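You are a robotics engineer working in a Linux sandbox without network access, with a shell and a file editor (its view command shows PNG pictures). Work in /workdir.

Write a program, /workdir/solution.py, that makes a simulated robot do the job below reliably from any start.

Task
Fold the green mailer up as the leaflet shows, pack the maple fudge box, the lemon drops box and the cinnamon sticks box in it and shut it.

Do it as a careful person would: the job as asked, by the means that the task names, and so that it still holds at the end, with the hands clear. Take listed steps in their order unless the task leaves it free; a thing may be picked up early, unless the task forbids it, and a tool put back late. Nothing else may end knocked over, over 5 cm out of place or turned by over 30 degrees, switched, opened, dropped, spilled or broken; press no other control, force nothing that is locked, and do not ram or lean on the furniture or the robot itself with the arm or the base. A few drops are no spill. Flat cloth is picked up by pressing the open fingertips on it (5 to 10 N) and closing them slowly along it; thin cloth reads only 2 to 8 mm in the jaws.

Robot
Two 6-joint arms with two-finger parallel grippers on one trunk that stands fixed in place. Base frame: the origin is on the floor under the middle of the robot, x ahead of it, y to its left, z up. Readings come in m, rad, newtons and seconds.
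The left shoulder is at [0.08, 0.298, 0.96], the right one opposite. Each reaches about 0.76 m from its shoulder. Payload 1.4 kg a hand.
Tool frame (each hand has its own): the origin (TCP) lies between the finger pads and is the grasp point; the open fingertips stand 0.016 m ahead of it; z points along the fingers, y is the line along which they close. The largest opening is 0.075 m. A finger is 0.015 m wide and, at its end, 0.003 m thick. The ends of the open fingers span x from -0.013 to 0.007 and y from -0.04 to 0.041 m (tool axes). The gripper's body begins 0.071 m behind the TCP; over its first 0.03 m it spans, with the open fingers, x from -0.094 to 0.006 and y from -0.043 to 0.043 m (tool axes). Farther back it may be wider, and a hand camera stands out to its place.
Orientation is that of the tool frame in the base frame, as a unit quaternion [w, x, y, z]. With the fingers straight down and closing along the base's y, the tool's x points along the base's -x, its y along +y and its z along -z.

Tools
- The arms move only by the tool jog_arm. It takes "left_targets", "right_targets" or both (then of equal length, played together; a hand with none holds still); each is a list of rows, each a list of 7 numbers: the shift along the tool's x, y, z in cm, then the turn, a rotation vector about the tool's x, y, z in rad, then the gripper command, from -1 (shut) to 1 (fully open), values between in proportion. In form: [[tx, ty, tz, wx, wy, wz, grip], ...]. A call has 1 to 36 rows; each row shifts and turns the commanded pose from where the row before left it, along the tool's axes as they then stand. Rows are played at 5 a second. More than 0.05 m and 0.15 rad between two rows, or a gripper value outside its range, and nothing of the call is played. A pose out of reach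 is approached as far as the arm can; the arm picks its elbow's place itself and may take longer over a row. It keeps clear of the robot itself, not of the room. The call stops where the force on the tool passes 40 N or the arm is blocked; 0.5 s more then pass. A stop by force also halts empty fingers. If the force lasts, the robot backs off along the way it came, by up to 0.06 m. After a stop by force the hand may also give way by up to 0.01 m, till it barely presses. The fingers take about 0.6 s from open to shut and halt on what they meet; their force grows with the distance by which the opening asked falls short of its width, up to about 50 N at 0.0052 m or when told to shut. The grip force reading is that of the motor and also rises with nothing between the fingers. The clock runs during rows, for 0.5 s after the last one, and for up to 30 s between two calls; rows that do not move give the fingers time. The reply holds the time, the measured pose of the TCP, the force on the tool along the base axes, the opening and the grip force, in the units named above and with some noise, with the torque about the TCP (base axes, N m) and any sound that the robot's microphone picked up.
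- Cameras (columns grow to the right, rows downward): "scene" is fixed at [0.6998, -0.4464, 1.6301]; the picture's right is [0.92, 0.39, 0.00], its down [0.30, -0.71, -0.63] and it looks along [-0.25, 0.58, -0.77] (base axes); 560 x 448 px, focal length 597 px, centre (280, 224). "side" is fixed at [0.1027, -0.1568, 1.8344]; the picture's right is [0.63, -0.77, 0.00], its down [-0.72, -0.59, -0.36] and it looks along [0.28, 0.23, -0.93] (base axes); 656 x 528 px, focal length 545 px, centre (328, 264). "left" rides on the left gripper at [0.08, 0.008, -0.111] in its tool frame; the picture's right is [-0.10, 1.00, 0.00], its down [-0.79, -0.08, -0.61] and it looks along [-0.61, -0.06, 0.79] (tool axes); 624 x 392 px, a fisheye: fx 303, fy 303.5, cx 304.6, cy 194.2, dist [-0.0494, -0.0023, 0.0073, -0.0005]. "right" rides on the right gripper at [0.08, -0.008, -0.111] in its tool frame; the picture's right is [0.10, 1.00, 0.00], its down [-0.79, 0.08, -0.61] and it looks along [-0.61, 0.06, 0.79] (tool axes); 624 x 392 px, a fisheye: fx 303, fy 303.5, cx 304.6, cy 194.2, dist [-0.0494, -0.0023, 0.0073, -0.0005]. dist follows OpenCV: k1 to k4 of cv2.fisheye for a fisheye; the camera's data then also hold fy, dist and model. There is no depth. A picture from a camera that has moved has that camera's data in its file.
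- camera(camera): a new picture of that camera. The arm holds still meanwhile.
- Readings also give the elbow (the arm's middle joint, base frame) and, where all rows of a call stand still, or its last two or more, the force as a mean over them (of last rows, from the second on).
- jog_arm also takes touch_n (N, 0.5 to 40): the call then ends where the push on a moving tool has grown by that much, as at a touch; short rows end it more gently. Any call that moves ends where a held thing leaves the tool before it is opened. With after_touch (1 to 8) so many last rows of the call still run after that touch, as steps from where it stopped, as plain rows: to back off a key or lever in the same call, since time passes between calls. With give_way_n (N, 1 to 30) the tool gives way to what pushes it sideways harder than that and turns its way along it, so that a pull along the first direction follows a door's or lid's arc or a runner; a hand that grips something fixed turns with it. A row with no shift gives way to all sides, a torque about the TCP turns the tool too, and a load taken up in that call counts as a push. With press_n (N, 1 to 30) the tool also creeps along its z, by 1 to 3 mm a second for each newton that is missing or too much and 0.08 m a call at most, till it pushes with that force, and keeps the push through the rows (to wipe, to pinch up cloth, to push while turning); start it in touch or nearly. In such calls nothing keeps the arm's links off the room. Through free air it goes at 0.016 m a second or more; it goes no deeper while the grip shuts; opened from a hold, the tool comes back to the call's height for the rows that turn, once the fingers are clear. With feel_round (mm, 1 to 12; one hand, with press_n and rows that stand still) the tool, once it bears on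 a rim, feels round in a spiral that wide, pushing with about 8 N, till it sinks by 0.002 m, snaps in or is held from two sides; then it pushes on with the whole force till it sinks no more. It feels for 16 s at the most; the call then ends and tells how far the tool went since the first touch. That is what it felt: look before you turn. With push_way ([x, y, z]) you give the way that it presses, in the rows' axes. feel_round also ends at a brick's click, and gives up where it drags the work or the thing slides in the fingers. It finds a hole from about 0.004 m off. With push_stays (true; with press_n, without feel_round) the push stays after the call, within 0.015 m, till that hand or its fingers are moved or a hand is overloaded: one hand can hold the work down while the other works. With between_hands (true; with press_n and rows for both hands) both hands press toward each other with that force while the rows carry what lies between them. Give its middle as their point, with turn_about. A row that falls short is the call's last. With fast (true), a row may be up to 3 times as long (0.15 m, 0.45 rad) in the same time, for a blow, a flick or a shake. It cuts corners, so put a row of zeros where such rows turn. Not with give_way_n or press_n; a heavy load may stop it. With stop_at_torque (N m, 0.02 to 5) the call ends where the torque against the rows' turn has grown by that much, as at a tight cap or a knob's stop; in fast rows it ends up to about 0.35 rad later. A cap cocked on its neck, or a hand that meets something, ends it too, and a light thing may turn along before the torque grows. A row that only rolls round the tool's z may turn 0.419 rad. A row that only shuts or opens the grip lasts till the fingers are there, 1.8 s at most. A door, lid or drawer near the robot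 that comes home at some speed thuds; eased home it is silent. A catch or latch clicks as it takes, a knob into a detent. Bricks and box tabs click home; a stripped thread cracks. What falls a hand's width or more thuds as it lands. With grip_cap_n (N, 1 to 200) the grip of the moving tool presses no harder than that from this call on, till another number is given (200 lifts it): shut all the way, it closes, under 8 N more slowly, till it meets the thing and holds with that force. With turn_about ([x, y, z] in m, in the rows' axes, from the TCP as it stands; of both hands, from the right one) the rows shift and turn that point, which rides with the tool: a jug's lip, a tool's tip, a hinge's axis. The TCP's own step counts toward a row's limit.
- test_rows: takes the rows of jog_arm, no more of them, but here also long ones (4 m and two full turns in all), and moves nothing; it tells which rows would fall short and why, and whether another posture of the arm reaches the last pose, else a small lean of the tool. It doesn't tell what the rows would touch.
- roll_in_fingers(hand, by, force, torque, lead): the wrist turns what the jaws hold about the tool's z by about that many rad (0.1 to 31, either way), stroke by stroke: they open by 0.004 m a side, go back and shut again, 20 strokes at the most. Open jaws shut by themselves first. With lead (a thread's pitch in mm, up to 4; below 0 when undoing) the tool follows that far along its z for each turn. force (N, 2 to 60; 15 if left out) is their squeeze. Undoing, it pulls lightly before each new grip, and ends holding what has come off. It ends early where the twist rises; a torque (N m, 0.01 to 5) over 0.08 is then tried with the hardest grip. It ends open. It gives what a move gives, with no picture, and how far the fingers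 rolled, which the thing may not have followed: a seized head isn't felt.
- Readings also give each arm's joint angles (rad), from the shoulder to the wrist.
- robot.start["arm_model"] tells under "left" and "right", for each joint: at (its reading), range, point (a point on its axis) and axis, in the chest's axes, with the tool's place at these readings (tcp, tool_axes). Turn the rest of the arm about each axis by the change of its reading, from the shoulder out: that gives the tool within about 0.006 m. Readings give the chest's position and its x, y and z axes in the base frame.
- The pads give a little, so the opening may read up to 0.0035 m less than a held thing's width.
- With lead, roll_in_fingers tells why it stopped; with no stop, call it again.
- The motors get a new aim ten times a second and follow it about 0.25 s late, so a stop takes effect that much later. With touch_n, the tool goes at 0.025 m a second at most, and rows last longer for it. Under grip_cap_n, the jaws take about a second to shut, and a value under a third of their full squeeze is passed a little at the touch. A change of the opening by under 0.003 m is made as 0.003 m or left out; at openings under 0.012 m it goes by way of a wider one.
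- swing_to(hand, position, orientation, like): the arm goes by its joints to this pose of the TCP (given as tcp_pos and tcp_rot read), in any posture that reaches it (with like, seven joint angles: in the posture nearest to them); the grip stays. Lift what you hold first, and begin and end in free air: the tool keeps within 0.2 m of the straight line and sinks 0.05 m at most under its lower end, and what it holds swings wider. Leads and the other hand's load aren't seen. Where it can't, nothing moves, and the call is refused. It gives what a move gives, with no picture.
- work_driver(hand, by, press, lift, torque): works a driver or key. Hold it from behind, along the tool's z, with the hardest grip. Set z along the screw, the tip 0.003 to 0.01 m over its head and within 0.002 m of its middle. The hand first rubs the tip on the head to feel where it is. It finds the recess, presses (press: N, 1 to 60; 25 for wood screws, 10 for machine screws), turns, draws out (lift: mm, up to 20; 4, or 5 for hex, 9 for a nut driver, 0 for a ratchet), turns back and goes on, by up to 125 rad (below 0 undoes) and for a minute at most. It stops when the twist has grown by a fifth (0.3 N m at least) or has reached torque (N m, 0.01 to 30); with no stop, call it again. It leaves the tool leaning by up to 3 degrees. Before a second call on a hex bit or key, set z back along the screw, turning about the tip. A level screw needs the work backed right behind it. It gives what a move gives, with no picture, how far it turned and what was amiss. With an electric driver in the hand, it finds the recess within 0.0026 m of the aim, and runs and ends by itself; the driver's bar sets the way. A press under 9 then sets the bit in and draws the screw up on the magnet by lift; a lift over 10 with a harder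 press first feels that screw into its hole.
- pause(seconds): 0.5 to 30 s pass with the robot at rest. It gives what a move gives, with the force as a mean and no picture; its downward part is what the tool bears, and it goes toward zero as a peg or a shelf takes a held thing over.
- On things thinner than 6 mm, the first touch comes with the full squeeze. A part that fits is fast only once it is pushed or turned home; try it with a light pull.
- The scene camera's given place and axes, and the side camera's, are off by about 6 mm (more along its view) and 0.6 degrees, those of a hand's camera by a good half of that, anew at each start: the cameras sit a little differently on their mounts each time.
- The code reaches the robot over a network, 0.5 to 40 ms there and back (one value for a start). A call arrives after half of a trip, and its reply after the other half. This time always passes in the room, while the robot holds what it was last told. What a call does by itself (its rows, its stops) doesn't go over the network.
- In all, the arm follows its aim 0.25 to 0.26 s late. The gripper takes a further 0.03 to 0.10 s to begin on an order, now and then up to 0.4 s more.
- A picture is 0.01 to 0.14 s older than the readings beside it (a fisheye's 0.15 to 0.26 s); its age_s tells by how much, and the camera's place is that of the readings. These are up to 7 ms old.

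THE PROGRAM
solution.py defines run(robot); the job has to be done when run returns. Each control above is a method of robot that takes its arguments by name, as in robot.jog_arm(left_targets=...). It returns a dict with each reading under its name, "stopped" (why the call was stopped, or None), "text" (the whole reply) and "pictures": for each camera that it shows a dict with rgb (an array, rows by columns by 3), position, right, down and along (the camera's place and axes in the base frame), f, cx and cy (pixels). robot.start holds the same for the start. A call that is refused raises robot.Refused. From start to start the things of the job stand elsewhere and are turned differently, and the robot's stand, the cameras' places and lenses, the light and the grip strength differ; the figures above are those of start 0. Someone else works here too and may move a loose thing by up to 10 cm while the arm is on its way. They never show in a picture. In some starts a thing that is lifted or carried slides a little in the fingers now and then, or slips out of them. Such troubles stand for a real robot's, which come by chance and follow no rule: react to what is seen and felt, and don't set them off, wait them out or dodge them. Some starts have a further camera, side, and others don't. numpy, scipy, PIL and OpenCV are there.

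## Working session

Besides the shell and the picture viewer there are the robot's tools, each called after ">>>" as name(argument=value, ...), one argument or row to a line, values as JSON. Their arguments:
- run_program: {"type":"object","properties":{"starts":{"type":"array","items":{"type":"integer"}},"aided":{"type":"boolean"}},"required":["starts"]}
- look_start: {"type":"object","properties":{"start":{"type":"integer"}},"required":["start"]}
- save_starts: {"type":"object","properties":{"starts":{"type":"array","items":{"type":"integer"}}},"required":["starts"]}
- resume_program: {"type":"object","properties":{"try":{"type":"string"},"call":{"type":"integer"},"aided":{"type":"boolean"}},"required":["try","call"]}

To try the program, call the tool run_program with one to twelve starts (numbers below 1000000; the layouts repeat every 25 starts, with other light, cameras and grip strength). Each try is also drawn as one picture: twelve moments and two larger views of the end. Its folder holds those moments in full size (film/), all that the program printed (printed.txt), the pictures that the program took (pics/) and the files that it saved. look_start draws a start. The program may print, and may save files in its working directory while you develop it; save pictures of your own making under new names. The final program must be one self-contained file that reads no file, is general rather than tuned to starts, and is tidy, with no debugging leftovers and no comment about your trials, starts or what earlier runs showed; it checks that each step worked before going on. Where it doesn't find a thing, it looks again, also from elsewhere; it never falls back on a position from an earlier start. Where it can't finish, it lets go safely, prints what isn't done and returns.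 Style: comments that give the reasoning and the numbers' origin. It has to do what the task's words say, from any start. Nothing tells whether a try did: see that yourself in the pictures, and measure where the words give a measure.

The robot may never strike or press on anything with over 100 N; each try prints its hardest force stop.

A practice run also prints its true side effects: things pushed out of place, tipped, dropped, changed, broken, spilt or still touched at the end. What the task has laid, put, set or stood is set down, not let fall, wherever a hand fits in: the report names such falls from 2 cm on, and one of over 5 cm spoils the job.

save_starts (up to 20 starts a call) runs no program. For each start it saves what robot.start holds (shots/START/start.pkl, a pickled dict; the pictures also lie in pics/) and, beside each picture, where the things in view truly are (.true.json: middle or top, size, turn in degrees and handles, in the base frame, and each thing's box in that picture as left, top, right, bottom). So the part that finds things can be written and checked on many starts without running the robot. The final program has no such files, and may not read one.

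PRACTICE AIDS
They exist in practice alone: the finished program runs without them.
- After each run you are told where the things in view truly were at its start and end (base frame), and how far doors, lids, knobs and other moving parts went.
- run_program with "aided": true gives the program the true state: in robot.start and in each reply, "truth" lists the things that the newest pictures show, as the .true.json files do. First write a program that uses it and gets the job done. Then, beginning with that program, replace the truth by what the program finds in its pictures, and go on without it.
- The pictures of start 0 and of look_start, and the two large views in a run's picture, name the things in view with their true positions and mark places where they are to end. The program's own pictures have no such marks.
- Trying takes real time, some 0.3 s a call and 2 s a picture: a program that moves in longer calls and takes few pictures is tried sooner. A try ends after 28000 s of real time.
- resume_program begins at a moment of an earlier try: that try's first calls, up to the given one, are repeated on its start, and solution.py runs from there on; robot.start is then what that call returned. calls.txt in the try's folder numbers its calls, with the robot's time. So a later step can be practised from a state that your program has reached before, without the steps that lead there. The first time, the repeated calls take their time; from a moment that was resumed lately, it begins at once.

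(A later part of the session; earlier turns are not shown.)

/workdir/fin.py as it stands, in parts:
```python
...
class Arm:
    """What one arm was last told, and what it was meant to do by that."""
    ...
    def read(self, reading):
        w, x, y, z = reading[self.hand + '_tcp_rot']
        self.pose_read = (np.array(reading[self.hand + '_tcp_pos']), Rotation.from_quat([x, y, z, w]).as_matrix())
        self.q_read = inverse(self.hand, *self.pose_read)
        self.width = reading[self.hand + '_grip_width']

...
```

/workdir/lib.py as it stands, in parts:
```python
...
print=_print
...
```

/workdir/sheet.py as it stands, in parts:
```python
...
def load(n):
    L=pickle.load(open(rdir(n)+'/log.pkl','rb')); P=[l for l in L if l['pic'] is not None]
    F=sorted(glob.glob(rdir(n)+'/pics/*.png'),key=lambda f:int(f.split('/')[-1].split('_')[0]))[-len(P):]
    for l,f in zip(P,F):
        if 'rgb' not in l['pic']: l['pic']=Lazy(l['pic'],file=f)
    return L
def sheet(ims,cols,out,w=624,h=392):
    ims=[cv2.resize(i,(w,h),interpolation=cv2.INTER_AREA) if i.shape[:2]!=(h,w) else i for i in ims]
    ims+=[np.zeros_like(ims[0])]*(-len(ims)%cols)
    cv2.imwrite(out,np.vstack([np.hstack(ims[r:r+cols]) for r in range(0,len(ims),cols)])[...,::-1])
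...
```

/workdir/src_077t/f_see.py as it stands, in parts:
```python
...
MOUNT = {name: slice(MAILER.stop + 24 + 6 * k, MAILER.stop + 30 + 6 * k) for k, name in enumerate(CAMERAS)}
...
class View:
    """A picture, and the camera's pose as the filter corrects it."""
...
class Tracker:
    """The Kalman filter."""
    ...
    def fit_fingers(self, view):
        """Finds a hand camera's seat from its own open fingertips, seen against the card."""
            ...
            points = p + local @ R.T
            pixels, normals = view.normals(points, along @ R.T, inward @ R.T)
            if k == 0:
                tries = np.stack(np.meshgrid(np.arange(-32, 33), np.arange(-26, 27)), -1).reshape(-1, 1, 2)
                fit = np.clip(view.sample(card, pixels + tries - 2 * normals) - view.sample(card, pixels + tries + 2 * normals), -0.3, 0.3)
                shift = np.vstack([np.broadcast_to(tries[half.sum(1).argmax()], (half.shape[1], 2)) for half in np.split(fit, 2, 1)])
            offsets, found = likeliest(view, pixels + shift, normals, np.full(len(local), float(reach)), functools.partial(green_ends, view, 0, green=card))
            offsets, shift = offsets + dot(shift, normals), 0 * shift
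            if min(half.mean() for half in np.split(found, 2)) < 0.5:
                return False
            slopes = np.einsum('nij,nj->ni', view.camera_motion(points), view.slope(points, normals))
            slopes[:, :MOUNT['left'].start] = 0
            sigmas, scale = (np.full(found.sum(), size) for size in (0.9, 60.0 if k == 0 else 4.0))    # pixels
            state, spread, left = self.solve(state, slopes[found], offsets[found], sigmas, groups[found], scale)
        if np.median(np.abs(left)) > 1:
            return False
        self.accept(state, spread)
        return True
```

View /workdir/v/s.png

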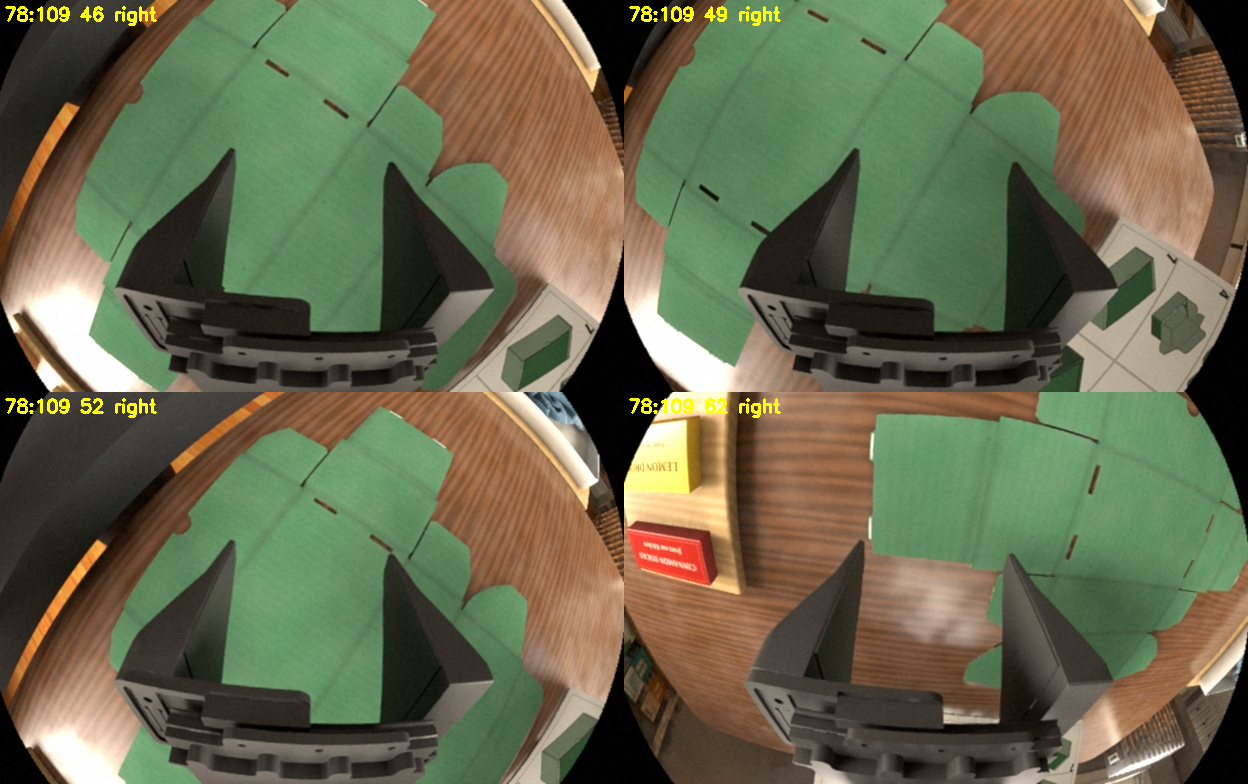

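```bash
cd /workdir && sed -n 130,387p src/f_see.py
```

```text
        """How points seem to move, for each entry of the filter that moves this camera."""
        moves = np.zeros((len(points), MOUNT['side'].stop, 3))
        moves[:, MOUNT[self.name]] = -np.concatenate([self.axes.T + 0 * points[:, None], np.cross(self.axes.T, (points - self.eye)[:, None])], 1)
        if self.name in HANDS:
            moves[:, LASTING[self.name]] = moves[:, PASSING[self.name]] = -np.cross(self.tool[3], points[:, None] - self.tool[2])
        return moves

    def slope(self, points, normals):
        """Pixels along each normal for a metre along each base axis."""
        return dot((self.project(points[:, None] + 1e-4 * np.eye(3)) - self.project(points)[:, None]) / 1e-4, normals[:, None])

    def normals(self, points, along, outward):
        pixels = self.project(points)
        t = unit(self.project(points + 1e-4 * along) - pixels + 1e-12)
        n = np.c_[t[:, 1], -t[:, 0]]
        return pixels, n * np.sign(dot(self.project(points + 1e-4 * outward) - pixels, n) + 1e-15)[:, None]


def rim_samples():
    rows = []
    for k, (name, panel) in enumerate(PANELS.items()):
        for j, (a, e, n) in enumerate(zip(panel.corners, panel.edges, panel.normals)):
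            count = int(np.linalg.norm(e) / 0.005)
            rows += [[k, 10 * k + j, *(a + e * (i + 0.5) / count), *unit(e), *n] for i in range(count) if count > 1]
    rows = np.array(rows)
    beyond = rows[:, 2:5] + 0.0003 * rows[:, 8:11]    # a crease is where the flat blank goes on
    creased = [any(PANELS[n].outside(point) < 0 and (PANELS[n].parent == name or PANELS[name].parent == n) for n in PANELS)
               for point, name in zip(beyond, np.array(list(PANELS))[rows[:, 0].astype(int)])]
    rows = np.c_[rows, creased]
    notch = (np.abs(rows[:, 2]) < 0.014) & (rows[:, 3] < -0.12)
    tabs = (np.abs(rows[:, 2]) > 0.24) & (np.abs(np.abs(rows[:, 3]) - 0.03) < 0.014)
    return rows[~notch & ~tabs]


RIM = rim_samples()


class Edges:
    """The mailer's edges that a view should show, each with its line of search.

    Against the room the card's green ends. Against other card, a cut edge that faces
    the camera is a brown line, and any other edge is a step in brightness.
    """

    def __init__(self, view, mailer):
        panel = RIM[:, 0].astype(int)
        R, t = (np.array([mailer.frames[name][k] for name in PANELS])[panel] for k in (0, 1))
        middle, along, outward = (np.einsum('nij,nj->ni', R, RIM[:, k:k + 3]) for k in (2, 5, 8))
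        middle += t
        thick, crease = R[:, :, 2] * CARD / 2, RIM[:, 11] > 0
        thick *= np.sign(dot(view.eye - middle, thick))[:, None]    # to the face that shows
        pixels, normals = view.normals(middle, along, outward)
        width = 2 * dot(pixels - view.project(middle + thick), normals)
        far = np.linalg.norm(middle - view.eye, axis=1)
        half = np.abs(width) / 2
        front, inside, deeper, outside, farther = (view.distance(mailer, pixels + d[:, None] * normals) - far
                                                   for d in (0 * half, -half - 1.5, -half - 3, half + 2.5, half + 6))
        free = np.isinf(outside) & np.isinf(farther) & np.isfinite(deeper)
        line = ~crease & (width > 0.8) & np.isfinite(outside)
        step = ~line & (inside < 0.012) & (outside > 0.012) & np.isfinite(outside)
        keep = view.shows(middle) & (front > -0.004) & np.isfinite(inside) & (np.minimum(inside, outside) > -0.012) & (free | line | step)
        points = middle + thick * np.where(line, 0, np.where(crease, -np.sign(width), 1))[:, None]    # where the green ends
        self.points, self.normals, self.far, self.width = points[keep], normals[keep], far[keep], width[keep]
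        self.pixels, self.panel, self.edge, self.kind = view.project(self.points), panel[keep], RIM[keep, 1].astype(int), (line + 2 * step)[keep]
        moves = view.camera_motion(self.points)
        moves[:, :3], moves[:, 3:6] = np.eye(3), np.cross(np.eye(3), (self.points - mailer.frames['floor'][1])[:, None])
        names = np.array(list(PANELS))[self.panel]
        for name in CREASES:
            R, t = mailer.frames[name]
            moved = np.isin(names, SUBTREE[name])
            moves[moved, INDEX[name]] = np.cross(mailer.hinge(name), self.points[moved] - t - R @ PANELS[name].crease)
        self.slopes = np.einsum('nij,nj->ni', moves, view.slope(self.points, self.normals))

    def find(self, view, reach):
        """Each edge's offset along its normal, and whether it was found."""
        offsets, found = np.zeros(len(reach)), np.zeros(len(reach), bool)
        for kind, response in enumerate((green_ends, brown_line, light_step)):
            k = self.kind == kind
            offsets[k], found[k] = likeliest(view, self.pixels[k], self.normals[k], reach[k], functools.partial(response, view, self.width[k, None]))
        k = ~found & (self.kind > 0)    # a box or a deep shadow may hide the card behind an edge
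        inner = self.pixels[k] - (self.width * (self.kind == 1) / 2)[k, None] * self.normals[k]
        offsets[k], found[k] = likeliest(view, inner, self.normals[k], reach[k], functools.partial(green_ends, view, 0))
        return offsets, found


def likeliest(view, pixels, normals, reach, response):
    """Searches along each normal for a peak of a response, the nearer the better."""
    s = np.arange(-reach.max(initial=0) // 1 - 1, reach.max(initial=0) + 1.6, 0.5)

    def profile(image, shift):
        return view.sample(image, pixels[:, None] + normals[:, None] * (s + shift)[..., None])
    strength, sharp = response(profile)
    line, (rows, columns) = pixels[:, None] + normals[:, None] * s[:, None], view.light.shape
    peak = (sharp >= np.roll(sharp, 1, 1)) & (sharp >= np.roll(sharp, -1, 1)) & np.all((line > 3) & (line < [columns - 4, rows - 4]), -1)
    score = strength * peak * (np.abs(s) <= reach[:, None])
    k = np.clip((score * np.exp(-(s / reach[:, None]) ** 2)).argmax(1), 1, len(s) - 2)
    n = np.arange(len(k))
    a, b, c = sharp[n, k - 1], sharp[n, k], sharp[n, k + 1]
    return s[k] + np.clip(0.25 * (c - a) / np.maximum(2 * b - a - c, 1e-6), -0.5, 0.5), score[n, k] > 0


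def green_ends(view, _, profile, green=None):
    deeper, before, after = (profile(view.green if green is None else green, shift) for shift in (-3.5, -2, 2))
    before = np.maximum(before, deeper)    # glare bleeds over the edge
    drop = np.clip(before, -0.3, 0.35) - np.clip(after, -0.3, 0.35)
    return drop * (before > 0.12) * (after < 0.55 * before) * (drop > 0.15), profile(view.excess, -0.5) - profile(view.excess, 0.5)


def brown_line(view, width, profile):
    left, right = (profile(view.green, side * (width / 2 + 2)) for side in (-1, 1))
    line = (profile(view.green, -width / 4) + profile(view.green, width / 4)) / 2
    dip = np.minimum(left, right) - line
    return np.minimum(dip, 0.3) * (dip > 0.07) * (np.minimum(left, right) > 0.12), left + right - 2 * line


def light_step(view, _, profile):
    before, inner, outer, after = (np.log(profile(view.light, shift) + 10) for shift in (-2, -0.5, 0.5, 2))
    step, green = np.abs(before - after), np.minimum(profile(view.green, -2), profile(view.green, 2))
    return np.minimum(step, 0.5) * (step > 0.1) * (green > 0.12), np.abs(inner - outer)


class Fit:
    """The outcome of a fit. Nine in ten of the outline's samples are found when it is right, and fewer of those against other card."""

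    def __init__(self, state, spread, panel, kind, found, surprise):
        self.state, self.spread, self.panel, self.found = state, spread, panel, found
        self.votes = np.where(found, 1, np.where(kind == 0, -1.5, -0.6))
        self.score = self.votes.sum() - surprise / 2
        self.matches = found.sum() >= 20 and self.score > 0.25 * len(found)

    def support(self, crease):
        """The votes of the edges that hang on a crease."""
        return self.votes[np.isin(np.array(list(PANELS))[self.panel], SUBTREE[crease])]

    def sure_of(self, crease):
        votes = self.support(crease)
        return votes.sum() > max(10, 0.4 * len(votes)) and self.spread[INDEX[crease], INDEX[crease]] < (2.5 * DEG) ** 2


class Tracker:
    """The Kalman filter."""

    def __init__(self, arms):
        self.arms = arms
        size = np.zeros(MOUNT['side'].stop)
        size[MAILER] = [0.02, 0.02, 0.0003, 0.001, 0.001, 0.1] + [0.002] * len(CREASES)
        for name in CAMERAS:    # the task's figures for the mounts; for the joints, its 2 to 6 degrees
            size[MOUNT[name]] = np.array([0.006, 0.006, 0.009, 0.0105, 0.0105, 0.0105]) * (0.6 if name in HANDS else 1)
        for hand in HANDS:
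            size[LASTING[hand]], size[PASSING[hand]] = [0.02, 0.03, 0.04, 0.04, 0.04, 0.04], PASSING_SIZE
        self.state, self.spread = np.zeros(len(size)), np.diag(size ** 2)
        self.posture = {hand: arms[hand].q_read for hand in HANDS}

    @property
    def mailer(self):
        return Mailer(self.state[MAILER])

    def reset(self, index, value, size):
        self.state[index] = value
        self.spread[index] = self.spread[:, index] = 0
        self.spread[index, index] = size ** 2

    def expect(self, angles, size):
        for name, angle in angles.items():
            self.reset(INDEX[name], angle * DEG, size * DEG)

    def loosen(self, shift, angle):
        """The mailer may have slid by so many metres and turned by so many degrees."""
        for k, size in ((0, shift), (1, shift), (5, angle * DEG)):
            self.spread[k, k] += size ** 2

    def moved_to(self, place):
        for k, value, size in zip((0, 1, 5), place, (0.008, 0.008, 0.07)):
            self.reset(k, value, size)

    def rest(self, held):
        """With its back wall only a little up, the free blank tips over until its heavier lid lies on the table."""
        back = INDEX['back']
        tipped = not held and 3 < self.mailer.angle('back') < 40
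        self.loosen(0.01 * abs(np.hypot(*self.state[3:5]) - tipped * self.state[back]), 0)
        for k, share, size in zip((2, 3, 4), tipped * np.r_[PANELS['back'].crease[1], -self.mailer.axes[:2, 0]], (0.0003, 0.001, 0.001)):
            self.reset(k, share * self.state[back], size * (1 + 6 * tipped))
            self.spread[k] += share * self.spread[back]
            self.spread[:, k] += share * self.spread[:, back]

    def flatten(self, point):
        """Fingertips press on the blank, and on the inner wall that may lie there."""
        name = 'inner ' + 'LR'[int(point[0] > 0)]
        self.pressed = {name: min(self.mailer.angle(name), 10)} if abs(point[0]) > 0.17 else {}    # what such a crease springs back to
        self.expect(dict.fromkeys(self.pressed, 0), 1)
        self.rest(True)

    def unflatten(self):
        self.expect(self.pressed, 4)
        self.rest(False)

    def stir(self, names):
        """Work on some creases may have shifted the mailer, and moved the others within their friction."""
        self.loosen(0.003, 1)
        near = [PANELS[name].parent for name in names] + [name for name in CREASES if PANELS[name].parent in names]
        for name in CREASES:
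            self.spread[INDEX[name], INDEX[name]] += (DEG * (0.5 if name.startswith('top') else 4 if name in near else 1)) ** 2

    def fork(self):
        twin = copy.copy(self)
        twin.state, twin.spread = self.state.copy(), self.spread.copy()
        return twin

    def follow_arms(self):
        """As an arm moves on, the passing part of its errors is forgotten."""
        for hand, arm in self.arms.items():
            moved = np.abs(arm.q_read - self.posture[hand])
            keep = np.exp(-np.minimum(moved, 0.02) * 10 - moved.sum() / 2)
            s = PASSING[hand]
            self.state[s] *= keep
            self.spread[s] *= keep[:, None]
            self.spread[:, s] *= keep
            self.spread[s, s] += np.diag((1 - keep ** 2) * PASSING_SIZE ** 2)
            self.posture[hand], arm.error = arm.q_read, self.state[LASTING[hand]] + self.state[s]

    def solve(self, state, slopes, offsets, sigmas, groups, scale):
        """One robust Gauss-Newton step. Samples along one edge share their errors, so they count as three."""
        share = np.minimum(1, 3 / np.bincount(groups)[groups]) / sigmas ** 2
        wanted = offsets + slopes @ (state - self.state)
        prior, left = np.linalg.inv(self.spread), offsets
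        for k in range(6):
            weight = share / (1 + (left / np.maximum(scale / 1.5 ** k, sigmas)) ** 2) ** 2
            spread = np.linalg.inv(prior + slopes.T * weight @ slopes)
            change = spread @ (slopes.T @ (weight * wanted))
            left = wanted - slopes @ change
        return self.state + change, spread, left

    def fit(self, views, rounds=7):
        """Fits the model's edges to the pictures."""
        state, spread = self.state, self.spread
        for k in range(rounds):
            parts = []
            for n, view in enumerate(views):
                view.place(state)
                e = Edges(view, Mailer(state[MAILER]))
                pixel = view.data['f'] / e.far / 1000    # pixels to a millimetre
                doubt = np.sqrt(np.maximum(dot(e.slopes @ (spread + self.spread / 4 ** k), e.slopes), 0))
                reach = np.clip(2.5 * doubt + 2 + pixel, 3, 40)
                sigmas = np.hypot(0.4, 0.45 * pixel) * (1 + 0.4 * e.kind)
                parts.append((e.slopes, *e.find(view, reach), sigmas, e.edge + 200 * n, reach, e.panel, e.kind))
            slopes, offsets, found, sigmas, groups, reach, panel, kind = map(np.concatenate, zip(*parts))
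            good = found.copy()
            if found.any():
                state, spread, left = self.solve(state, slopes[found], offsets[found], sigmas[found], groups[found], reach[found])
                good[found] = np.abs(left) < 2.5 * sigmas[found]
        surprise = (state - self.state) @ np.linalg.solve(self.spread, state - self.state)
        return Fit(state, spread, panel, kind, good, surprise)

    def accept(self, state, spread):
        self.state, self.spread = state, (spread + spread.T) / 2
        self.follow_arms()

    def fit_fingers(self, view):
```

```bash
cd /workdir && ls *.py | tr '\n' ' '; grep -l fit_fingers *.py; grep -h "^fingers" runs/07*/notes.txt runs/06*/notes.txt | sort | uniq -c
```

```text
cam.py chk.py e1.py e2.py e3.py ed.py endst.py feas.py fin.py lib.py lint.py mkf.py off.py p1.py p2.py pp.py sheet.py slerp.py solution.py t1.py t10.py t11.py t12.py t13.py t14.py t15.py t16.py t17.py t18.py t19.py t2.py t20.py t21.py t22.py t23.py t24.py t25.py t26.py t27.py t28.py t29.py t3.py t30.py t31.py t32.py t33.py t34.py t35.py t36.py t37.py t38.py t39.py t4.py t40.py t41.py t42.py t43.py t44.py t45.py t46.py t47.py t48.py t49.py t5.py t50.py t51.py t52.py t53.py t54.py t55.py t56.py t57.py t58.py t59.py t6.py t60.py t61.py t62.py t63.py t64.py t65.py t66.py t67.py t7.py t70.py t8.py t9.py top.py tt.py x_aid.py x_aid2.py x_f.py x_p.py x_run.py x_t.py fin.py
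solution.py
     97 fingers left True
      1 fingers right False
     95 fingers right True
```

```bash
cd /workdir && cat fin.py; cat sheet.py; grep -c . runs/078_start109/notes.txt; grep -l "fingers right False" runs/*/notes.txt; cat t70.py | head -40
```

```text
"""Folds the green mailer, packs the three boxes in it and shuts it.

The mailer is modelled as rigid panels joined by creases. One Kalman filter holds its place and crease angles, the
cameras' mounting errors and the errors of the arms' readings; it is fed by fitting the model's edges to pictures.
Each fold is a stroke that is planned with the model, for reach and clearance, carried out, and then looked at; it
is repeated until the crease stays folded. Where the arms cannot reach a stroke, they slide the mailer over the table.

Lengths are in m and angles in rad, except that places on the mailer are given in mm and crease angles in degrees.
"""
import copy
import functools
import heapq
import itertools
import time

import cv2
import numpy as np
from scipy.ndimage import gaussian_filter, map_coordinates
from scipy.sparse import csr_matrix
from scipy.sparse.csgraph import dijkstra
from scipy.spatial.distance import cdist
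from scipy.spatial.transform import Rotation, Slerp

X, Y, Z = np.eye(3)
HANDS = ('left', 'right')
DEG = np.pi / 180


class Failed(Exception):
    """A step that could not be done."""


class Moved(Failed):
    """A thing is not where it was, so the step was not begun."""


class NoPlace(Failed):
    """The arms cannot do a step, wherever the mailer is put."""


def turn(v):
    return cv2.Rodrigues(np.asarray(v, float))[0]


def turn_of(R):
    return Rotation.from_matrix(R).as_rotvec()


def unit(v):
    v = np.asarray(v, float)
    return v / np.linalg.norm(v, axis=-1, keepdims=True)


def dot(a, b):
    return (a * b).sum(-1)


def other(hand):
    return 'left' if hand == 'right' else 'right'


# ---------------------------------------------------------------- the arms
# Link lengths (m) and joint ranges (rad) are those of robot.start["arm_model"].
# Joints here: azimuth, shoulder, elbow, wrist pitch, wrist lean, roll.
BASE = {'left': np.array([0.06, 0.3, 0.96]), 'right': np.array([0.06, -0.3, 0.96])}
SHOULDER, UPPER, FORE, BEND, WRIST = 0.02, 0.264, 0.2522, 0.24, 0.074
TCP_OFF = np.array([0.044, 0, 0.1663])
Q_LOW = np.array([-2.58, -1.535, 0.27, -1.535, -1.535, -2.059])
Q_HIGH = np.array([2.58, 2.059, 3.054, 1.535, 1.535, 2.059])


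def forward(hand, q):
    """TCP, tool axes, and each joint's place and axis, for any stack of joint vectors."""
    q = np.asarray(q, float)
    az, sh, el, pitch, lean, roll = (q[..., i, None] for i in range(6))
    out = np.cos(az) * X + np.sin(az) * Y
    across = np.cos(az) * Y - np.sin(az) * X

    def link(a):
        return np.sin(a) * out + np.cos(a) * Z
    p0 = BASE[hand] + 0 * out
    p1 = p0 + SHOULDER * out
    p2 = p1 + UPPER * link(sh)
    p3 = p2 + FORE * link(sh + el - BEND)
    d, hinge = link(sh + el + pitch), link(sh + el + pitch - np.pi / 2)
    p4 = p3 + WRIST * d
    z = np.cos(lean) * d + np.sin(lean) * across
    x = np.sin(roll) * np.cross(z, hinge) - np.cos(roll) * hinge
    R = np.stack([x, np.cross(z, x), z], -1)
    return (p4 + R @ TCP_OFF, R, np.stack([p0, p1, p2, p3, p4, p4], -2),
            np.stack([Z + 0 * out, across, across, across, hinge, -z], -2))


def inverse(hand, p, R):
    """Joint vectors for tool poses; out of reach, the elbow falls below its range."""
    x, z = R[..., 0], R[..., 2]
    w = p - R @ TCP_OFF - BASE[hand]
    az = np.arctan2(w[..., 1], w[..., 0])
    out = np.stack([np.cos(az), np.sin(az), 0 * az], -1)
    lean = np.arcsin(np.clip(dot(z, np.cross(Z, out)), -1, 1))
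    total = np.arctan2(dot(z, out), z[..., 2]) % (2 * np.pi)
    hinge = np.sin(total)[..., None] * Z - np.cos(total)[..., None] * out
    roll = np.arctan2(dot(x, np.cross(z, hinge)), -dot(x, hinge))
    r = dot(w, out) - WRIST * np.sin(total) - SHOULDER
    h = w[..., 2] - WRIST * np.cos(total)
    bend = np.arccos(np.clip((r * r + h * h - UPPER ** 2 - FORE ** 2) / (2 * UPPER * FORE), -1, 1))
    sh = np.arctan2(r, h) - np.arctan2(FORE * np.sin(bend), UPPER + FORE * np.cos(bend))
    return np.stack([az, sh, bend + BEND, total - sh - bend - BEND, lean, roll], -1)


def jacobian(hand, q):
    p, _, at, axes = forward(hand, q)
    return np.swapaxes(np.concatenate([np.cross(axes, p[..., None, :] - at), axes], -1), -1, -2)


def wrist_lever(hand, q):
    """The longest lever that an upright force at the fingertips has on a wrist joint."""
    p, R, at, axes = forward(hand, q)
    return np.abs(np.cross(axes, (p + 0.016 * R[..., 2])[..., None, :] - at)[..., 3:, 2]).max(-1)


def joint_room(q):
    """A nearly straight elbow sags by centimetres or flips over, so it keeps farther off its limit."""
    return np.minimum(q - Q_LOW - [0, 0, 0.25, 0, 0, 0], Q_HIGH - q).min(-1)


def tool_axes(along, close):
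    """Tool orientation with the fingers along one direction, closing nearest to another."""
    z = unit(along)
    y = unit(close - dot(z, close)[..., None] * z)
    return np.stack([np.cross(y, z), y, z], -1)


# ------------------------------------------------------------------ motion
# Each joint stops short of its aim by a dead band (friction over stiffness), so the
# aim is led by that much in the way the joint moves. A wanted push F is asked for as
# the joint deflection J'F / stiffness, which presses without dragging the tip along.
DEAD_BAND = np.array([7.5, 4, 9.6, 11.5, 12, 11.4]) / 1000    # measured by moving to and fro; it grows
DEAD_BAND_RISE = np.array([0, 53, 20, 66, 200, 0]) / 1000    # by this for each metre of the hand's lever on a joint
PLAY = np.array([2, 0, 0, 6, 6, 9]) / 1000    # a link trails its motor by this much more
SAG = np.array([0, 0.002, 0.005, 0, 0, 0])    # under the arm's own weight
STIFFNESS = np.array([80, 80, 80, 10, 10, 10.])    # N m per rad: the force read, over the joints' lag, when pressing on the table
TRIM = np.array([3, 4, 3, 1.8, 1.5, 1.0]) / STIFFNESS    # torques for about 8 N at the fingertips
FULL_OPEN = 0.075
NO_FORCE = np.zeros(6)    # force, and torque about the TCP


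def between(a, b, step, angle, least=1):
    """Poses after a, up to b, along the straight line."""
    w = turn_of(a[1].T @ b[1])
    n = int(max(least, np.ceil(np.linalg.norm(b[0] - a[0]) / step), np.ceil(np.linalg.norm(w) / angle)))
    return [(a[0] + (b[0] - a[0]) * k / n, a[1] @ turn(w * k / n)) for k in range(1, n + 1)]


def most_press(hand, q):
    """The hardest downward push at a posture: an arm that is 0.1 m short of its aim counts as blocked."""
    J = jacobian(hand, q)[:3]
    return 0.075 / np.linalg.norm(J @ (J[2] / STIFFNESS))


def camera_pose(picture):
    axes = np.array([picture[k] for k in ('right', 'down', 'along')]).T
    return np.array(picture['position']), Rotation.from_matrix(axes).as_matrix()


class Arm:
    """What one arm was last told, and what it was meant to do by that."""

    def __init__(self, hand, reading):
        self.hand, self.opening = hand, FULL_OPEN
        self.lost = False    # a row fell short, so the robot's commanded pose may not be the one sent
        self.carried = None    # points of the box in its jaws, in tool axes
        self.error = np.zeros(6)    # true joint angles less those read
        self.read(reading)
        self.restart()
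        if hand in reading.get('pictures', ()):
            (p, R), (eye, axes) = self.pose_read, camera_pose(reading['pictures'][hand])
            self.seat = R.T @ (eye - p), R.T @ axes    # of the hand's camera

    def read(self, reading):
        w, x, y, z = reading[self.hand + '_tcp_rot']
        self.pose_read = (np.array(reading[self.hand + '_tcp_pos']), Rotation.from_quat([x, y, z, w]).as_matrix())
        self.q_read = inverse(self.hand, *self.pose_read)
        self.width = reading[self.hand + '_grip_width']

    def restart(self):
        """At the start and after a stop, the robot counts rows from where the tool stands."""
        self.sent, self.aim = self.pose_read, self.q_read
        self.lead, self.trim, self.force = np.zeros(6), np.zeros(6), NO_FORCE
        self.wanted = self.pose()

    def slack(self):
        return PLAY * self.lead

    def joints(self):
        return self.q_read + self.error - self.slack()

    def pose(self):
        return forward(self.hand, self.joints())[:2]

    def correct(self, gain=0.8, most=1.0):
        """Adds what the joints fell short by to their aim: called often, this stiffens the arm up to a limit."""
        miss = inverse(self.hand, *self.wanted) - self.joints()
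        miss[np.abs(miss) < [0.001, 0.001, 0.0015, 0.003, 0.003, 0.006]] = 0    # under 0.5 mm at the fingertips
        limit = TRIM * [most, most, most, 1, 1, 1]    # a wrist that is asked for more counts as blocked
        self.trim = np.clip(self.trim + gain * miss, -limit, limit)
        self.lead += 0.5 * np.abs(np.sign(miss)) * (np.sign(miss) - self.lead)    # half the way only, so as not to overshoot

    def rows(self, p, R, opening, force):
        """The jog rows that bring the tool to a true pose, pushing with a force."""
        q = inverse(self.hand, p, R) - self.error
        aim = q + jacobian(self.hand, q).T @ force / STIFFNESS
        _, axes, at, about = forward(self.hand, q)
        band = DEAD_BAND + DEAD_BAND_RISE * np.abs(np.cross(about, at[4] + 0.04 * axes[:, 2] - at)[:, 2])
        self.lead = np.clip(self.lead + 3 * (aim - self.aim) / band, -1, 1)
        self.aim, self.wanted, self.opening, self.force = aim, (p, R), opening, force
        goal = forward(self.hand, np.clip(aim + self.trim + band * self.lead + self.slack() - SAG, Q_LOW, Q_HIGH))[:2]
        rows = []
        for p1, R1 in between(self.sent, goal, 0.049, 0.149):    # just under the limits of a row
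            p0, R0 = self.sent
            rows.append([*(100 * R0.T @ (p1 - p0)).tolist(), *turn_of(R0.T @ R1).tolist(),
                         float(np.clip(2 * opening / FULL_OPEN - 1, -1, 1))])
            self.sent = p1, R1
        return rows

    def line(self, p=None, R=None, opening=None, force=NO_FORCE, step=0.03, least=1, start=None, evenly=False):
        """Waypoints along a straight line, with the force changing evenly."""
        p0, R0, open0, f0 = start or (*self.wanted, self.opening, self.force)
        poses = between((p0, R0), (p0 if p is None else p, R0 if R is None else R), step, 0.1, least)
        opening = open0 if opening is None else opening
        shares = np.arange(1, len(poses) + 1) / len(poses)
        return [(*pose, open0 + (opening - open0) * (k if evenly else 1), f0 + (force - f0) * k) for k, pose in zip(shares, poses)]


class Body:
    """Both arms, and every call to the robot."""

    def __init__(self, robot):
        self.robot, self.reply, self.clicks, self.stopped = robot, robot.start, 0, None
        self.arms, self.called = {hand: Arm(hand, robot.start) for hand in HANDS}, time.monotonic()

    def call(self, control, **arguments):
        try:
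            self.reply = getattr(self.robot, control)(**arguments)
        except self.robot.Refused as reason:
            raise Failed(f'{control} was refused ({reason})') from reason
        self.called = time.monotonic()
        self.clicks += str(self.reply.get('heard')).count('click')
        for arm in self.arms.values():
            arm.read(self.reply)
        return self.reply

    def wait(self, seconds):
        self.call('pause', seconds=seconds)

    def keep_in_touch(self):
        """The robot is not left without a call for long while the program thinks."""
        if time.monotonic() - self.called > 20:
            self.wait(0.5)

    def play(self, paths, **options):
        """Plays waypoints of one or both hands; the shorter list waits at its end."""
        n, self.stopped = max(map(len, paths.values())), None
        rows = {hand: [] for hand in paths}
        for k in range(n):
            new = {hand: self.arms[hand].rows(*path[min(k, len(path) - 1)]) for hand, path in paths.items()}
            for hand, r in new.items():
                rows[hand] += r + [[0.0] * 6 + r[-1][6:]] * (max(map(len, new.values())) - len(r))
        for k in range(0, max(map(len, rows.values())), 36):
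            self.call('jog_arm', **{hand + '_targets': r[k:k + 36] for hand, r in rows.items()}, **options)
            for hand in paths:
                self.arms[hand].lost |= any(key.startswith(hand + ' hand out of reach') for key in self.reply)
            if self.reply['stopped']:
                reason = self.reply['stopped']
                self.resume([hand for hand in HANDS if hand not in paths])
                self.stopped = reason
                return False
            if any(self.arms[hand].lost for hand in paths):
                for hand in paths:
                    if self.arms[hand].lost:
                        self.recover(hand)
                return False
        return True

    def resume(self, resting):
        """A stop takes the push off both arms; a resting hand that held the mailer down presses again."""
        pushes = {hand: (*arm.wanted, arm.opening, arm.force) for hand, arm in self.arms.items() if hand in resting and arm.force.any()}
        for arm in self.arms.values():
            arm.restart()
        for hand, push in pushes.items():
            any(self.move(hand, *push, least=3) for _ in range(3))

    def recover(self, hand):
        """Makes the commanded pose a known one again, by swinging to where the tool is."""
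        arm = self.arms[hand]
        try:
            self.call('swing_to', hand=hand, position=self.reply[hand + '_tcp_pos'], orientation=self.reply[hand + '_tcp_rot'],
                      like=self.reply[hand + '_joint angles'])
        except Failed:
            return    # the arm stays marked, and is tried again before its next way
        arm.restart()
        arm.lost = False

    def move(self, hand, p=None, R=None, opening=None, force=NO_FORCE, step=0.03, least=1, **options):
        return self.play({hand: self.arms[hand].line(p, R, opening, np.asarray(force, float), step, least)}, **options)

    def picture(self, camera):
        self.called = time.monotonic()
        return self.robot.camera(camera=camera)['pictures'][camera]


# ------------------------------------------------------- the robot's shape
# Measured on pictures that one hand took of the other (mm, tool axes). A finger is a
# fin: at each depth behind its tip it has a thickness and reaches that far to -x.
TIP = 0.016
FIN = np.array([[0, 2.5, -5], [5, 4, -9], [10, 5, -13], [20, 8, -23], [30, 11, -33], [40, 14, -43],
                [50, 17.5, -54], [60, 21, -70], [70, 25, -94], [85, 25, -94]])
FINGER = np.array([[x, y, 16 - depth] for depth, thick, back in FIN
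                   for x in np.linspace(6, back, 2 + int(depth // 18)) for y in (0, thick)]) / 1000
FINGER_EDGES = np.array([[x, y, 16 - depth] for depth in np.arange(0, 70, 2.5)
                         for x in (6, np.interp(depth, FIN[:, 0], FIN[:, 2]))
                         for y in (0, np.interp(depth, FIN[:, 0], FIN[:, 1]))]) / 1000
RAIL = np.array([[-96, -58, -71], [9, 58, -55]]) / 1000    # the plate and racks that the fingers run on
RAIL_POINTS = np.array([[x, y, z] for x in np.linspace(*RAIL[:, 0], 4) for y in np.linspace(*RAIL[:, 1], 5) for z in RAIL[:, 2]])
< truncated lines 325-2665 >
...d open
            went = self.track(stroke, [step], 0.008)
            if not went:
                break
        self.wait(4)
        arm.trim = free
        self.follow(stroke, [away])

    def draw_box(self, stroke, shifts, box):
        """Slides a box over what it lies on, under pressing fingertips."""
        above, down = stroke.steps
        light = down.but(force=0 * Z)
        self.begin(stroke)
        self.aim_at(box, stroke)
        self.settle(stroke, light.but(point=down.point + 0.012 * Z), 0.003)
        self.follow(stroke, [light.but(point=down.point - 0.002 * Z), down], least=3)
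        self.drag({stroke: down}, stroke.place + shifts)
        stroke.shift = -self.miss(stroke, down)
        self.follow(stroke, [light, above], least=2)
        self.put(box, stroke.place)

    def lift_box(self, stroke, box):
        """The open fingers feel for the top that the box lies on, since heights are known to 0.005 m only; then they take it across its width."""
        above, low = stroke.steps
        arm = self.arms[stroke.hand]
        self.begin(stroke)
        self.aim_at(box, stroke)
        outward = np.sign((stroke.place - BASE[stroke.hand])[:2] @ axes_of(stroke.place)[:2, 0])
        while stroke.joints(low)[2] < 0.7 and outward * stroke.tip @ stroke.R[0] < FAR_GRIP / 1000 - 0.003:
            stroke.tip = stroke.tip + 0.003 * outward * stroke.R[0]    # a stretched arm sags, so it takes the box nearer its near end
        self.settle(stroke, low.but(point=low.point + 0.02 * Z))
        touching, trim = low.but(point=low.point - (GRIP_HEIGHT + 0.003) * Z, force=-2 * Z), arm.trim
        self.follow(stroke, [touching], 0.004)
        stroke.shift = (finger_points(*arm.pose(), arm.width)[:, 2].min() - box.bottom) * Z
        if stroke.shift[2] > 0.7 * BOX_HEIGHT:
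            self.follow(stroke, [above], 0.012)
            raise Failed('a finger has come down on it')
        if not self.settle(stroke, low, 0.003):    # far out, the shoulder's friction leaves the height open by 0.01 m; the board does not
            arm.trim, stroke.shift, low = trim, np.zeros(3), touching
            self.follow(stroke, [low], 0.004, 2)
        self.follow(stroke, [low.but(shut=True)], least=6, grip_cap_n=20)    # holds a box by its very end without crushing it
        held = abs(arm.width - box.width) < 0.006
        self.follow(stroke, [low.but(shut=held)] * (1 if held else 3) + [above.but(shut=held)], 0.012)
        self.holds(arm, box)
        arm.carried = box.points @ stroke.R + stroke.tip
        del self.room.blocks[box.name]

    def holds(self, arm, box):
        if abs(arm.width - box.width) > 0.006:    # the pads give by up to 0.0035 m
            raise Failed('it is not in the jaws')

    def unload(self, stroke, box):
        """After trouble, a box that is still in the jaws goes back to where this stroke took it."""
        arm = self.arms[stroke.hand]
        if arm.carried is None:
            return
        try:
            self.holds(arm, box)
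            stroke.shift = np.zeros(3)
            self.set_box(stroke, box)
        except Failed as trouble:
            print(f'While putting the {box.name} box back: {trouble}.')
            box.place = np.r_[arm.pose()[0][:2], box.place[2]]
            if abs(arm.width - box.width) < 0.006:
                self.lower_load(stroke.hand)
            arm.carried = None

    def set_box(self, stroke, box):
        """The jaws open only once the box is pressed lightly on what is to bear it, so it never falls."""
        arm, free = self.arms[stroke.hand], stroke.steps
        *above, low = stroke.steps = [step.but(shut=True) for step in free]
        self.begin(stroke)
        if low.mailer:    # a box that lies over 0.012 m off the middle is in the way of a wing
            score, shift = fit_held(self.aim(stroke), box, stroke)
            stroke.shift_load(0.8 * shift[0] * (score > 0.15))    # not in full, since the fit itself errs by about 0.004 m
        self.settle(stroke, above[0])
        self.holds(arm, box)
        self.track(stroke, [*above[1:], low.but(point=low.point + 0.006 * Z)], 0.01, 3)
        self.follow(stroke, [low.but(point=low.point - 0.004 * Z, force=-2 * Z)], 0.004, 3)
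        stroke.shift, arm.trim, arm.carried = -self.miss(stroke, low), np.zeros(6), None
        self.follow(stroke, [low], least=2)
        self.follow(stroke, [free[-1]], least=4)
        self.follow(stroke, free[-2::-1], 0.012)
        self.put(box, np.r_[to_room(stroke.place, low.point)[:2], stroke.place[2]])

    def lower_load(self, hand):
        """Sets a box that is still in the jaws down on whatever lies under it."""
        arm = self.arms[hand]
        if arm.carried is not None:
            p, R = arm.pose()
            self.move(hand, p + (TABLE - (p + arm.carried @ R.T)[:, 2].min()) * Z, R, step=0.005, touch_n=6)
            self.move(hand, opening=FULL_OPEN, least=4)
            self.move(hand, p + 0.02 * Z, R, step=0.01)
            arm.carried = None


# ------------------------------------------------------------------ the job
class Packer(Hands):
    """The steps of the job. Each is looked at afterwards, and tried anew where it has not worked."""

    chance = np.random.default_rng(0)

    def relocate(self, search, things, pressed=False):
        """Slides the mailer to the first place that a search offers and to which there is a way."""
        for _ in range(4):
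            self.release()
            legs = plan_slide(self.room, self.mailer, search, things, pressed)
            if legs is None:
                break
            try:
                for strokes, way, tilted in legs:
                    self.slide(strokes, way, tilted)
                    self.review(strokes[-1].hand, {})
                return True
            except Failed as trouble:
                print(f'While moving the mailer: {trouble}.')
                self.review(strokes[-1].hand, {})
        return False

    def dare(self):
        """From now on, plans with smaller margins. Tells whether that is new."""
        new, self.room.daring = not self.room.daring, DARING
        return new

    def make_room_for(self, folds):
        """One place for all these folds if there is any, else one for the first few."""
        counts = sorted({min(len(folds), n) for n in (99, 5, 3, 1)}, reverse=True)
        while not any(self.relocate(folding_places, folds[:n], pressed) for pressed in (False, True)[int(self.mailer.flat()):] for n in counts):
            if not self.dare():
                raise NoPlace(f'there is no place at which the {folds[0].name} can be folded')

    def review(self, hand, result):
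        """Inspects the mailer; if it is not made out, once more with both hands out of the way."""
        try:
            self.inspect(hand, result)
        except Failed as trouble:
            print(f'While looking: {trouble}.')
            self.hands_off()
            self.inspect(other(hand), result)

    def ready(self, fold, tries):
        """Gives a stroke for a fold, if there is one here; the other hand then holds the mailer, if that is needed."""
        def jobs():    # after some tries, the next best strokes get their turn
            found = fold.jobs(self.mailer.placed())
            for job in found:
                job.cost = job.cost + self.chance.uniform(0, 0.002 * max(tries - 2, 0))
            return found
        if self.holder and fold.holds and other(self.holder.hand) in fold.hands:
            rest = self.bulk(self.holder.hand)
            for stroke in best_strokes(self.room, jobs(), other(self.holder.hand), self.mailer.place, rest, 3):
                if apart(stroke.bulk(), rest) > 0.012:
                    return stroke
        self.release()
        _, stroke, hold = best_pair(self.room, jobs(), fold.holds and fold.holds(self.mailer.placed()), self.mailer.place, fold.hands)
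        if hold:
            self.park(stroke.hand)
            self.grab(hold)
        return stroke

    def make(self, fold, later):
        """Works on a crease until the pictures show it folded and, if it locks, until it has been heard to."""
        loose, self.clicks = False, 0
        for tries in range(13):
            if fold.done(self.mailer, tries) and not loose:
                return
            if tries == 12:
                raise Failed(f'the {fold.name} does not stay folded')
            stroke, result = None, {}
            try:
                stroke = self.ready(fold, tries)
                if not stroke:
                    self.make_room_for([fold, *later])
                    continue
                result, loose = fold.result, fold.locks
                getattr(self, fold.act)(stroke)
                loose = False
            except NoPlace:
                raise
            except Failed as trouble:
                print(f'While folding the {fold.name}: {trouble}.')
                result = {} if isinstance(trouble, Moved) else result
                if loose and result:    # a strip that looked folded may have sprung open, to about 55 degrees at each crease
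                    self.eyes.expect({name: 55 for name in SUBTREE[fold.name] if self.mailer.angle(name) > 55}, 8)
            self.review(stroke.hand if stroke else self.free_hands()[0], result)
            if fold.done(self.mailer, tries) and not loose:    # what a fold does to the other creases is surer than a poor view of them
                others = {name: angle for name, angle in result.items() if 'ear' in name != fold.name and abs(self.mailer.angle(name) - angle) > 12}
                self.eyes.expect(*((fold.result, 1) if fold.locks else (others, 4)))

    def fold_all(self, folds):
        self.make_room_for(folds)
        for k, fold in enumerate(folds):
            self.make(fold, folds[k + 1:])
        self.release()

    def free(self, box):
        """Draws a box clear of whatever keeps the fingers from it."""
        plan = plan_freeing(self.room, self.mailer, box)
        if plan:
            try:
                self.draw_box(*plan, box)
            except Failed as trouble:
                print(f'While drawing the {box.name} box clear: {trouble}.')
            self.locate(box)
        return bool(plan)

    def pack(self, box, level):
        """Works on a box until the pictures show it inside the mailer."""
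        for _ in range(10):
            plan = Transfer(self.mailer, box, level).plan(self.room, self.mailer)
            if not plan:
                moves = (self.relocate(packing_places, self.boxes[:n]) for n in range(len(self.boxes), level, -1))
                if not (self.free(box) or any(moves) or self.dare()):
                    break
                continue
            fetch, put = plan
            try:
                self.lift_box(fetch, box)
                put.shift_load((fetch.tip - put.tip) @ put.R[0])
                self.set_box(put, box)
            except Failed as trouble:
                print(f'While packing the {box.name} box: {trouble}.')
                self.unload(fetch, box)
            self.review(fetch.hand, {})
            self.locate(box)
            if box.packed:
                return
        raise Failed(f'the {box.name} box is not in the mailer')

    def pack_all(self):
        for box in self.boxes:
            self.locate(box)
        self.relocate(packing_places, self.boxes)
        for level, box in enumerate(self.boxes):
            self.pack(box, level)

    def shut_lid(self):
        self.fold_all(LID)
        for hand in HANDS:
            self.park(hand)
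        self.wait(3)    # a lid that is not held by its tuck comes up again
        self.review(HANDS[0], {'lid': self.mailer.angle('lid')})
        self.make(LID[-1], [])

    def hands_off(self):
        """Lets go of everything and takes both hands away."""
        for act in (self.release, *(functools.partial(step, hand) for step in (self.lower_load, self.park) for hand in HANDS)):
            try:
                act()
            except Failed as trouble:
                print(f'While taking the hands away: {trouble}.')


def run(robot):
    packer = Packer(robot)
    steps = [('finding the things', packer.survey), ('calibrating the hands', packer.calibrate),
             ('raising the front wall', lambda: packer.fold_all(FRONT)), ('folding the walls', lambda: packer.fold_all(WALLS)),
             ('folding the right side', lambda: packer.fold_all(RIGHT_SIDE)), ('packing the boxes', packer.pack_all), ('shutting the lid', packer.shut_lid)]
    try:
        while steps:
            steps[0][1]()
            del steps[0]
        print('The mailer is folded, packed and shut.')
    except Exception as trouble:    # whatever it is, the hands still have to let go
        print(f'Stopped, since {trouble}. Not done: {", ".join(name for name, _ in steps)}.')
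    packer.hands_off()
import pickle,sys,numpy as np,cv2,glob
def rdir(n):
    a,*b=str(n).split(':'); return glob.glob(f'/workdir/runs/{int(a):03d}_start{b[0] if b else "*"}')[0]
class Lazy(dict):
    def __missing__(s,k):
        if k!='rgb': raise KeyError(k)
        s[k]=cv2.imread(s['file'])[...,::-1].copy(); return s[k]
def load(n):
    L=pickle.load(open(rdir(n)+'/log.pkl','rb')); P=[l for l in L if l['pic'] is not None]
    F=sorted(glob.glob(rdir(n)+'/pics/*.png'),key=lambda f:int(f.split('/')[-1].split('_')[0]))[-len(P):]
    for l,f in zip(P,F):
        if 'rgb' not in l['pic']: l['pic']=Lazy(l['pic'],file=f)
    return L
def sheet(ims,cols,out,w=624,h=392):
    ims=[cv2.resize(i,(w,h),interpolation=cv2.INTER_AREA) if i.shape[:2]!=(h,w) else i for i in ims]
    ims+=[np.zeros_like(ims[0])]*(-len(ims)%cols)
    cv2.imwrite(out,np.vstack([np.hstack(ims[r:r+cols]) for r in range(0,len(ims),cols)])[...,::-1])
if __name__=='__main__':
    L=[l for l in load(sys.argv[1]) if l['pic'] is not None]; print([(k,l['kw']['camera']) for k,l in enumerate(L)])
    idx=list(map(int,sys.argv[2:])) or range(len(L))
    sheet([cv2.putText(L[i]['pic']['rgb'].copy(),f"{i}:{L[i]['n']}",(4,20),0,0.6,(255,255,0),2) for i in idx],3 if len(idx)>4 else 2,'v/s.png')
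99
runs/078_start109/notes.txt
from lib import *
import resource
for run in ('76:83','76:62','76:97'):
    w=fromck(run,'C2'); t=time.time(); b=w.boxes[2]; T=Transfer(w.mailer,b,2); p=T.plan(w.room,w.mailer)
    print(run,'direct',T.direct,p and [(s.hand,round(s.score*1000,1),round(s.tip@s.R[0]*1000),s.joints(s.steps[-1])[2].round(2),s.steps[0].mailer is not None, round(np.degrees(np.arccos(-s.R[2,2])))) for s in p],round(time.time()-t,1))
    if p:
        for by in (-.03,.03):
            s=copy.copy(p[1]); s.shift_load(by); print('   ',by,round((s.tip-p[1].tip)@s.R[0]*1000))
w=fromck('76:96','D2'); t=time.time(); f=LID[2]; m=w.mailer.placed(); print(best_pair(w.room,f.jobs(m),f.holds(m),w.mailer.place,f.hands),time.time()-t)
print(resource.getrusage(0).ru_maxrss/1e3)
```

```bash
cd /workdir && rm fin.py && cat > t71.py <<'E'
from lib import *
import inspect,textwrap
src=open('src/f_see.py').read(); a=src.index('    def fit_fingers'); code=textwrap.dedent(src[a:])
code=code.replace("        if min(half.mean()","        print(k,'found',[h.mean().round(2) for h in np.split(found,2)],'off',np.abs(offsets[found]).mean().round(1)); DBG.append((pixels+offsets[:,None]*normals,found,pixels))\n        if min(half.mean()").replace("    if np.median(np.abs(left)) > 1","    print('median',np.median(np.abs(left)),(state-self.state)[MOUNT[view.name]]*1000)\n    if np.median(np.abs(left)) > 1")
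exec(code); ims=[]
def ctxview(l):
    c=l['ctx']; arms={}
    for h,x in c['arms'].items(): a=Arm.__new__(Arm); a.__dict__.update(x); arms[h]=a
    T=Tracker(arms); T.state=c['state'].copy(); T.spread=c['spread'].astype(float)
    l['pic']['rgb']; return T,View(l['kw']['camera'],l['pic'],arms,T.state)
if __name__=='__main__':
  for l in load(sys.argv[1]):
    if l['pic'] is not None and l['n'] in map(int,sys.argv[2:]):
        T,v=ctxview(l); DBG=[]; print(l['n'],T.state[MOUNT[v.name]]*1000,np.sqrt(np.diag(T.spread))[MOUNT[v.name]]*1000); print(fit_fingers(T,v))
        im=cv2.resize(v.data['rgb'],None,fx=2,fy=2,interpolation=cv2.INTER_CUBIC)
        for p in DBG[0][2]: cv2.circle(im,tuple(((p+.5)*2).astype(int)),2,(0,255,255),-1)
        for p,f in zip(*DBG[-1][:2]): cv2.circle(im,tuple(((p+.5)*2).astype(int)),2,(255,255,0) if f else (255,0,0),-1)
        ims.append(im[250:642,300:924])
  sheet(ims,2,'v/s.png')
E
sed -i '1a import sys' t71.py; OMP_NUM_THREADS=1 python t71.py 78:109 46 49 52 36
```

```text
36 [1.05 -0.525 -2.932 0.8955 0.07787 0.4543] [2.646 2.981 4.688 6.233 6.232 6.171]
0 found [np.float64(1.0), np.float64(1.0)] off 1.4
1 found [np.float64(1.0), np.float64(1.0)] off 0.4
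2 found [np.float64(1.0), np.float64(1.0)] off 0.4
3 found [np.float64(1.0), np.float64(1.0)] off 0.4
median 0.32068179436559996 [0.793 -0.1985 -2.67 -2.411 0.6356 2.935]
True
46 [1.528 5.952 -20.74 -4.86 1.783 1.926] [2.063 2.666 2.595 6.191 6.206 6.091]
0 found [np.float64(1.0), np.float64(0.97)] off 8.6
1 found [np.float64(1.0), np.float64(0.94)] off 1.7
2 found [np.float64(0.0), np.float64(0.28)] off 1.6
False
49 [-3.3 5.739 -21.16 2.723 2.511 5.011] [1.417 1.609 1.853 4.851 5.399 5.6]
0 found [np.float64(0.97), np.float64(1.0)] off 7.8
1 found [np.float64(1.0), np.float64(0.97)] off 1.0
2 found [np.float64(0.06), np.float64(0.28)] off 1.7
False
52 [-2.735 5.809 -20.55 2.273 3.051 5.044] [1.377 1.577 1.836 4.739 5.339 5.562]
0 found [np.float64(0.89), np.float64(1.0)] off 7.7
1 found [np.float64(0.92), np.float64(0.97)] off 1.0
2 found [np.float64(0.11), np.float64(0.28)] off 2.0
False
```

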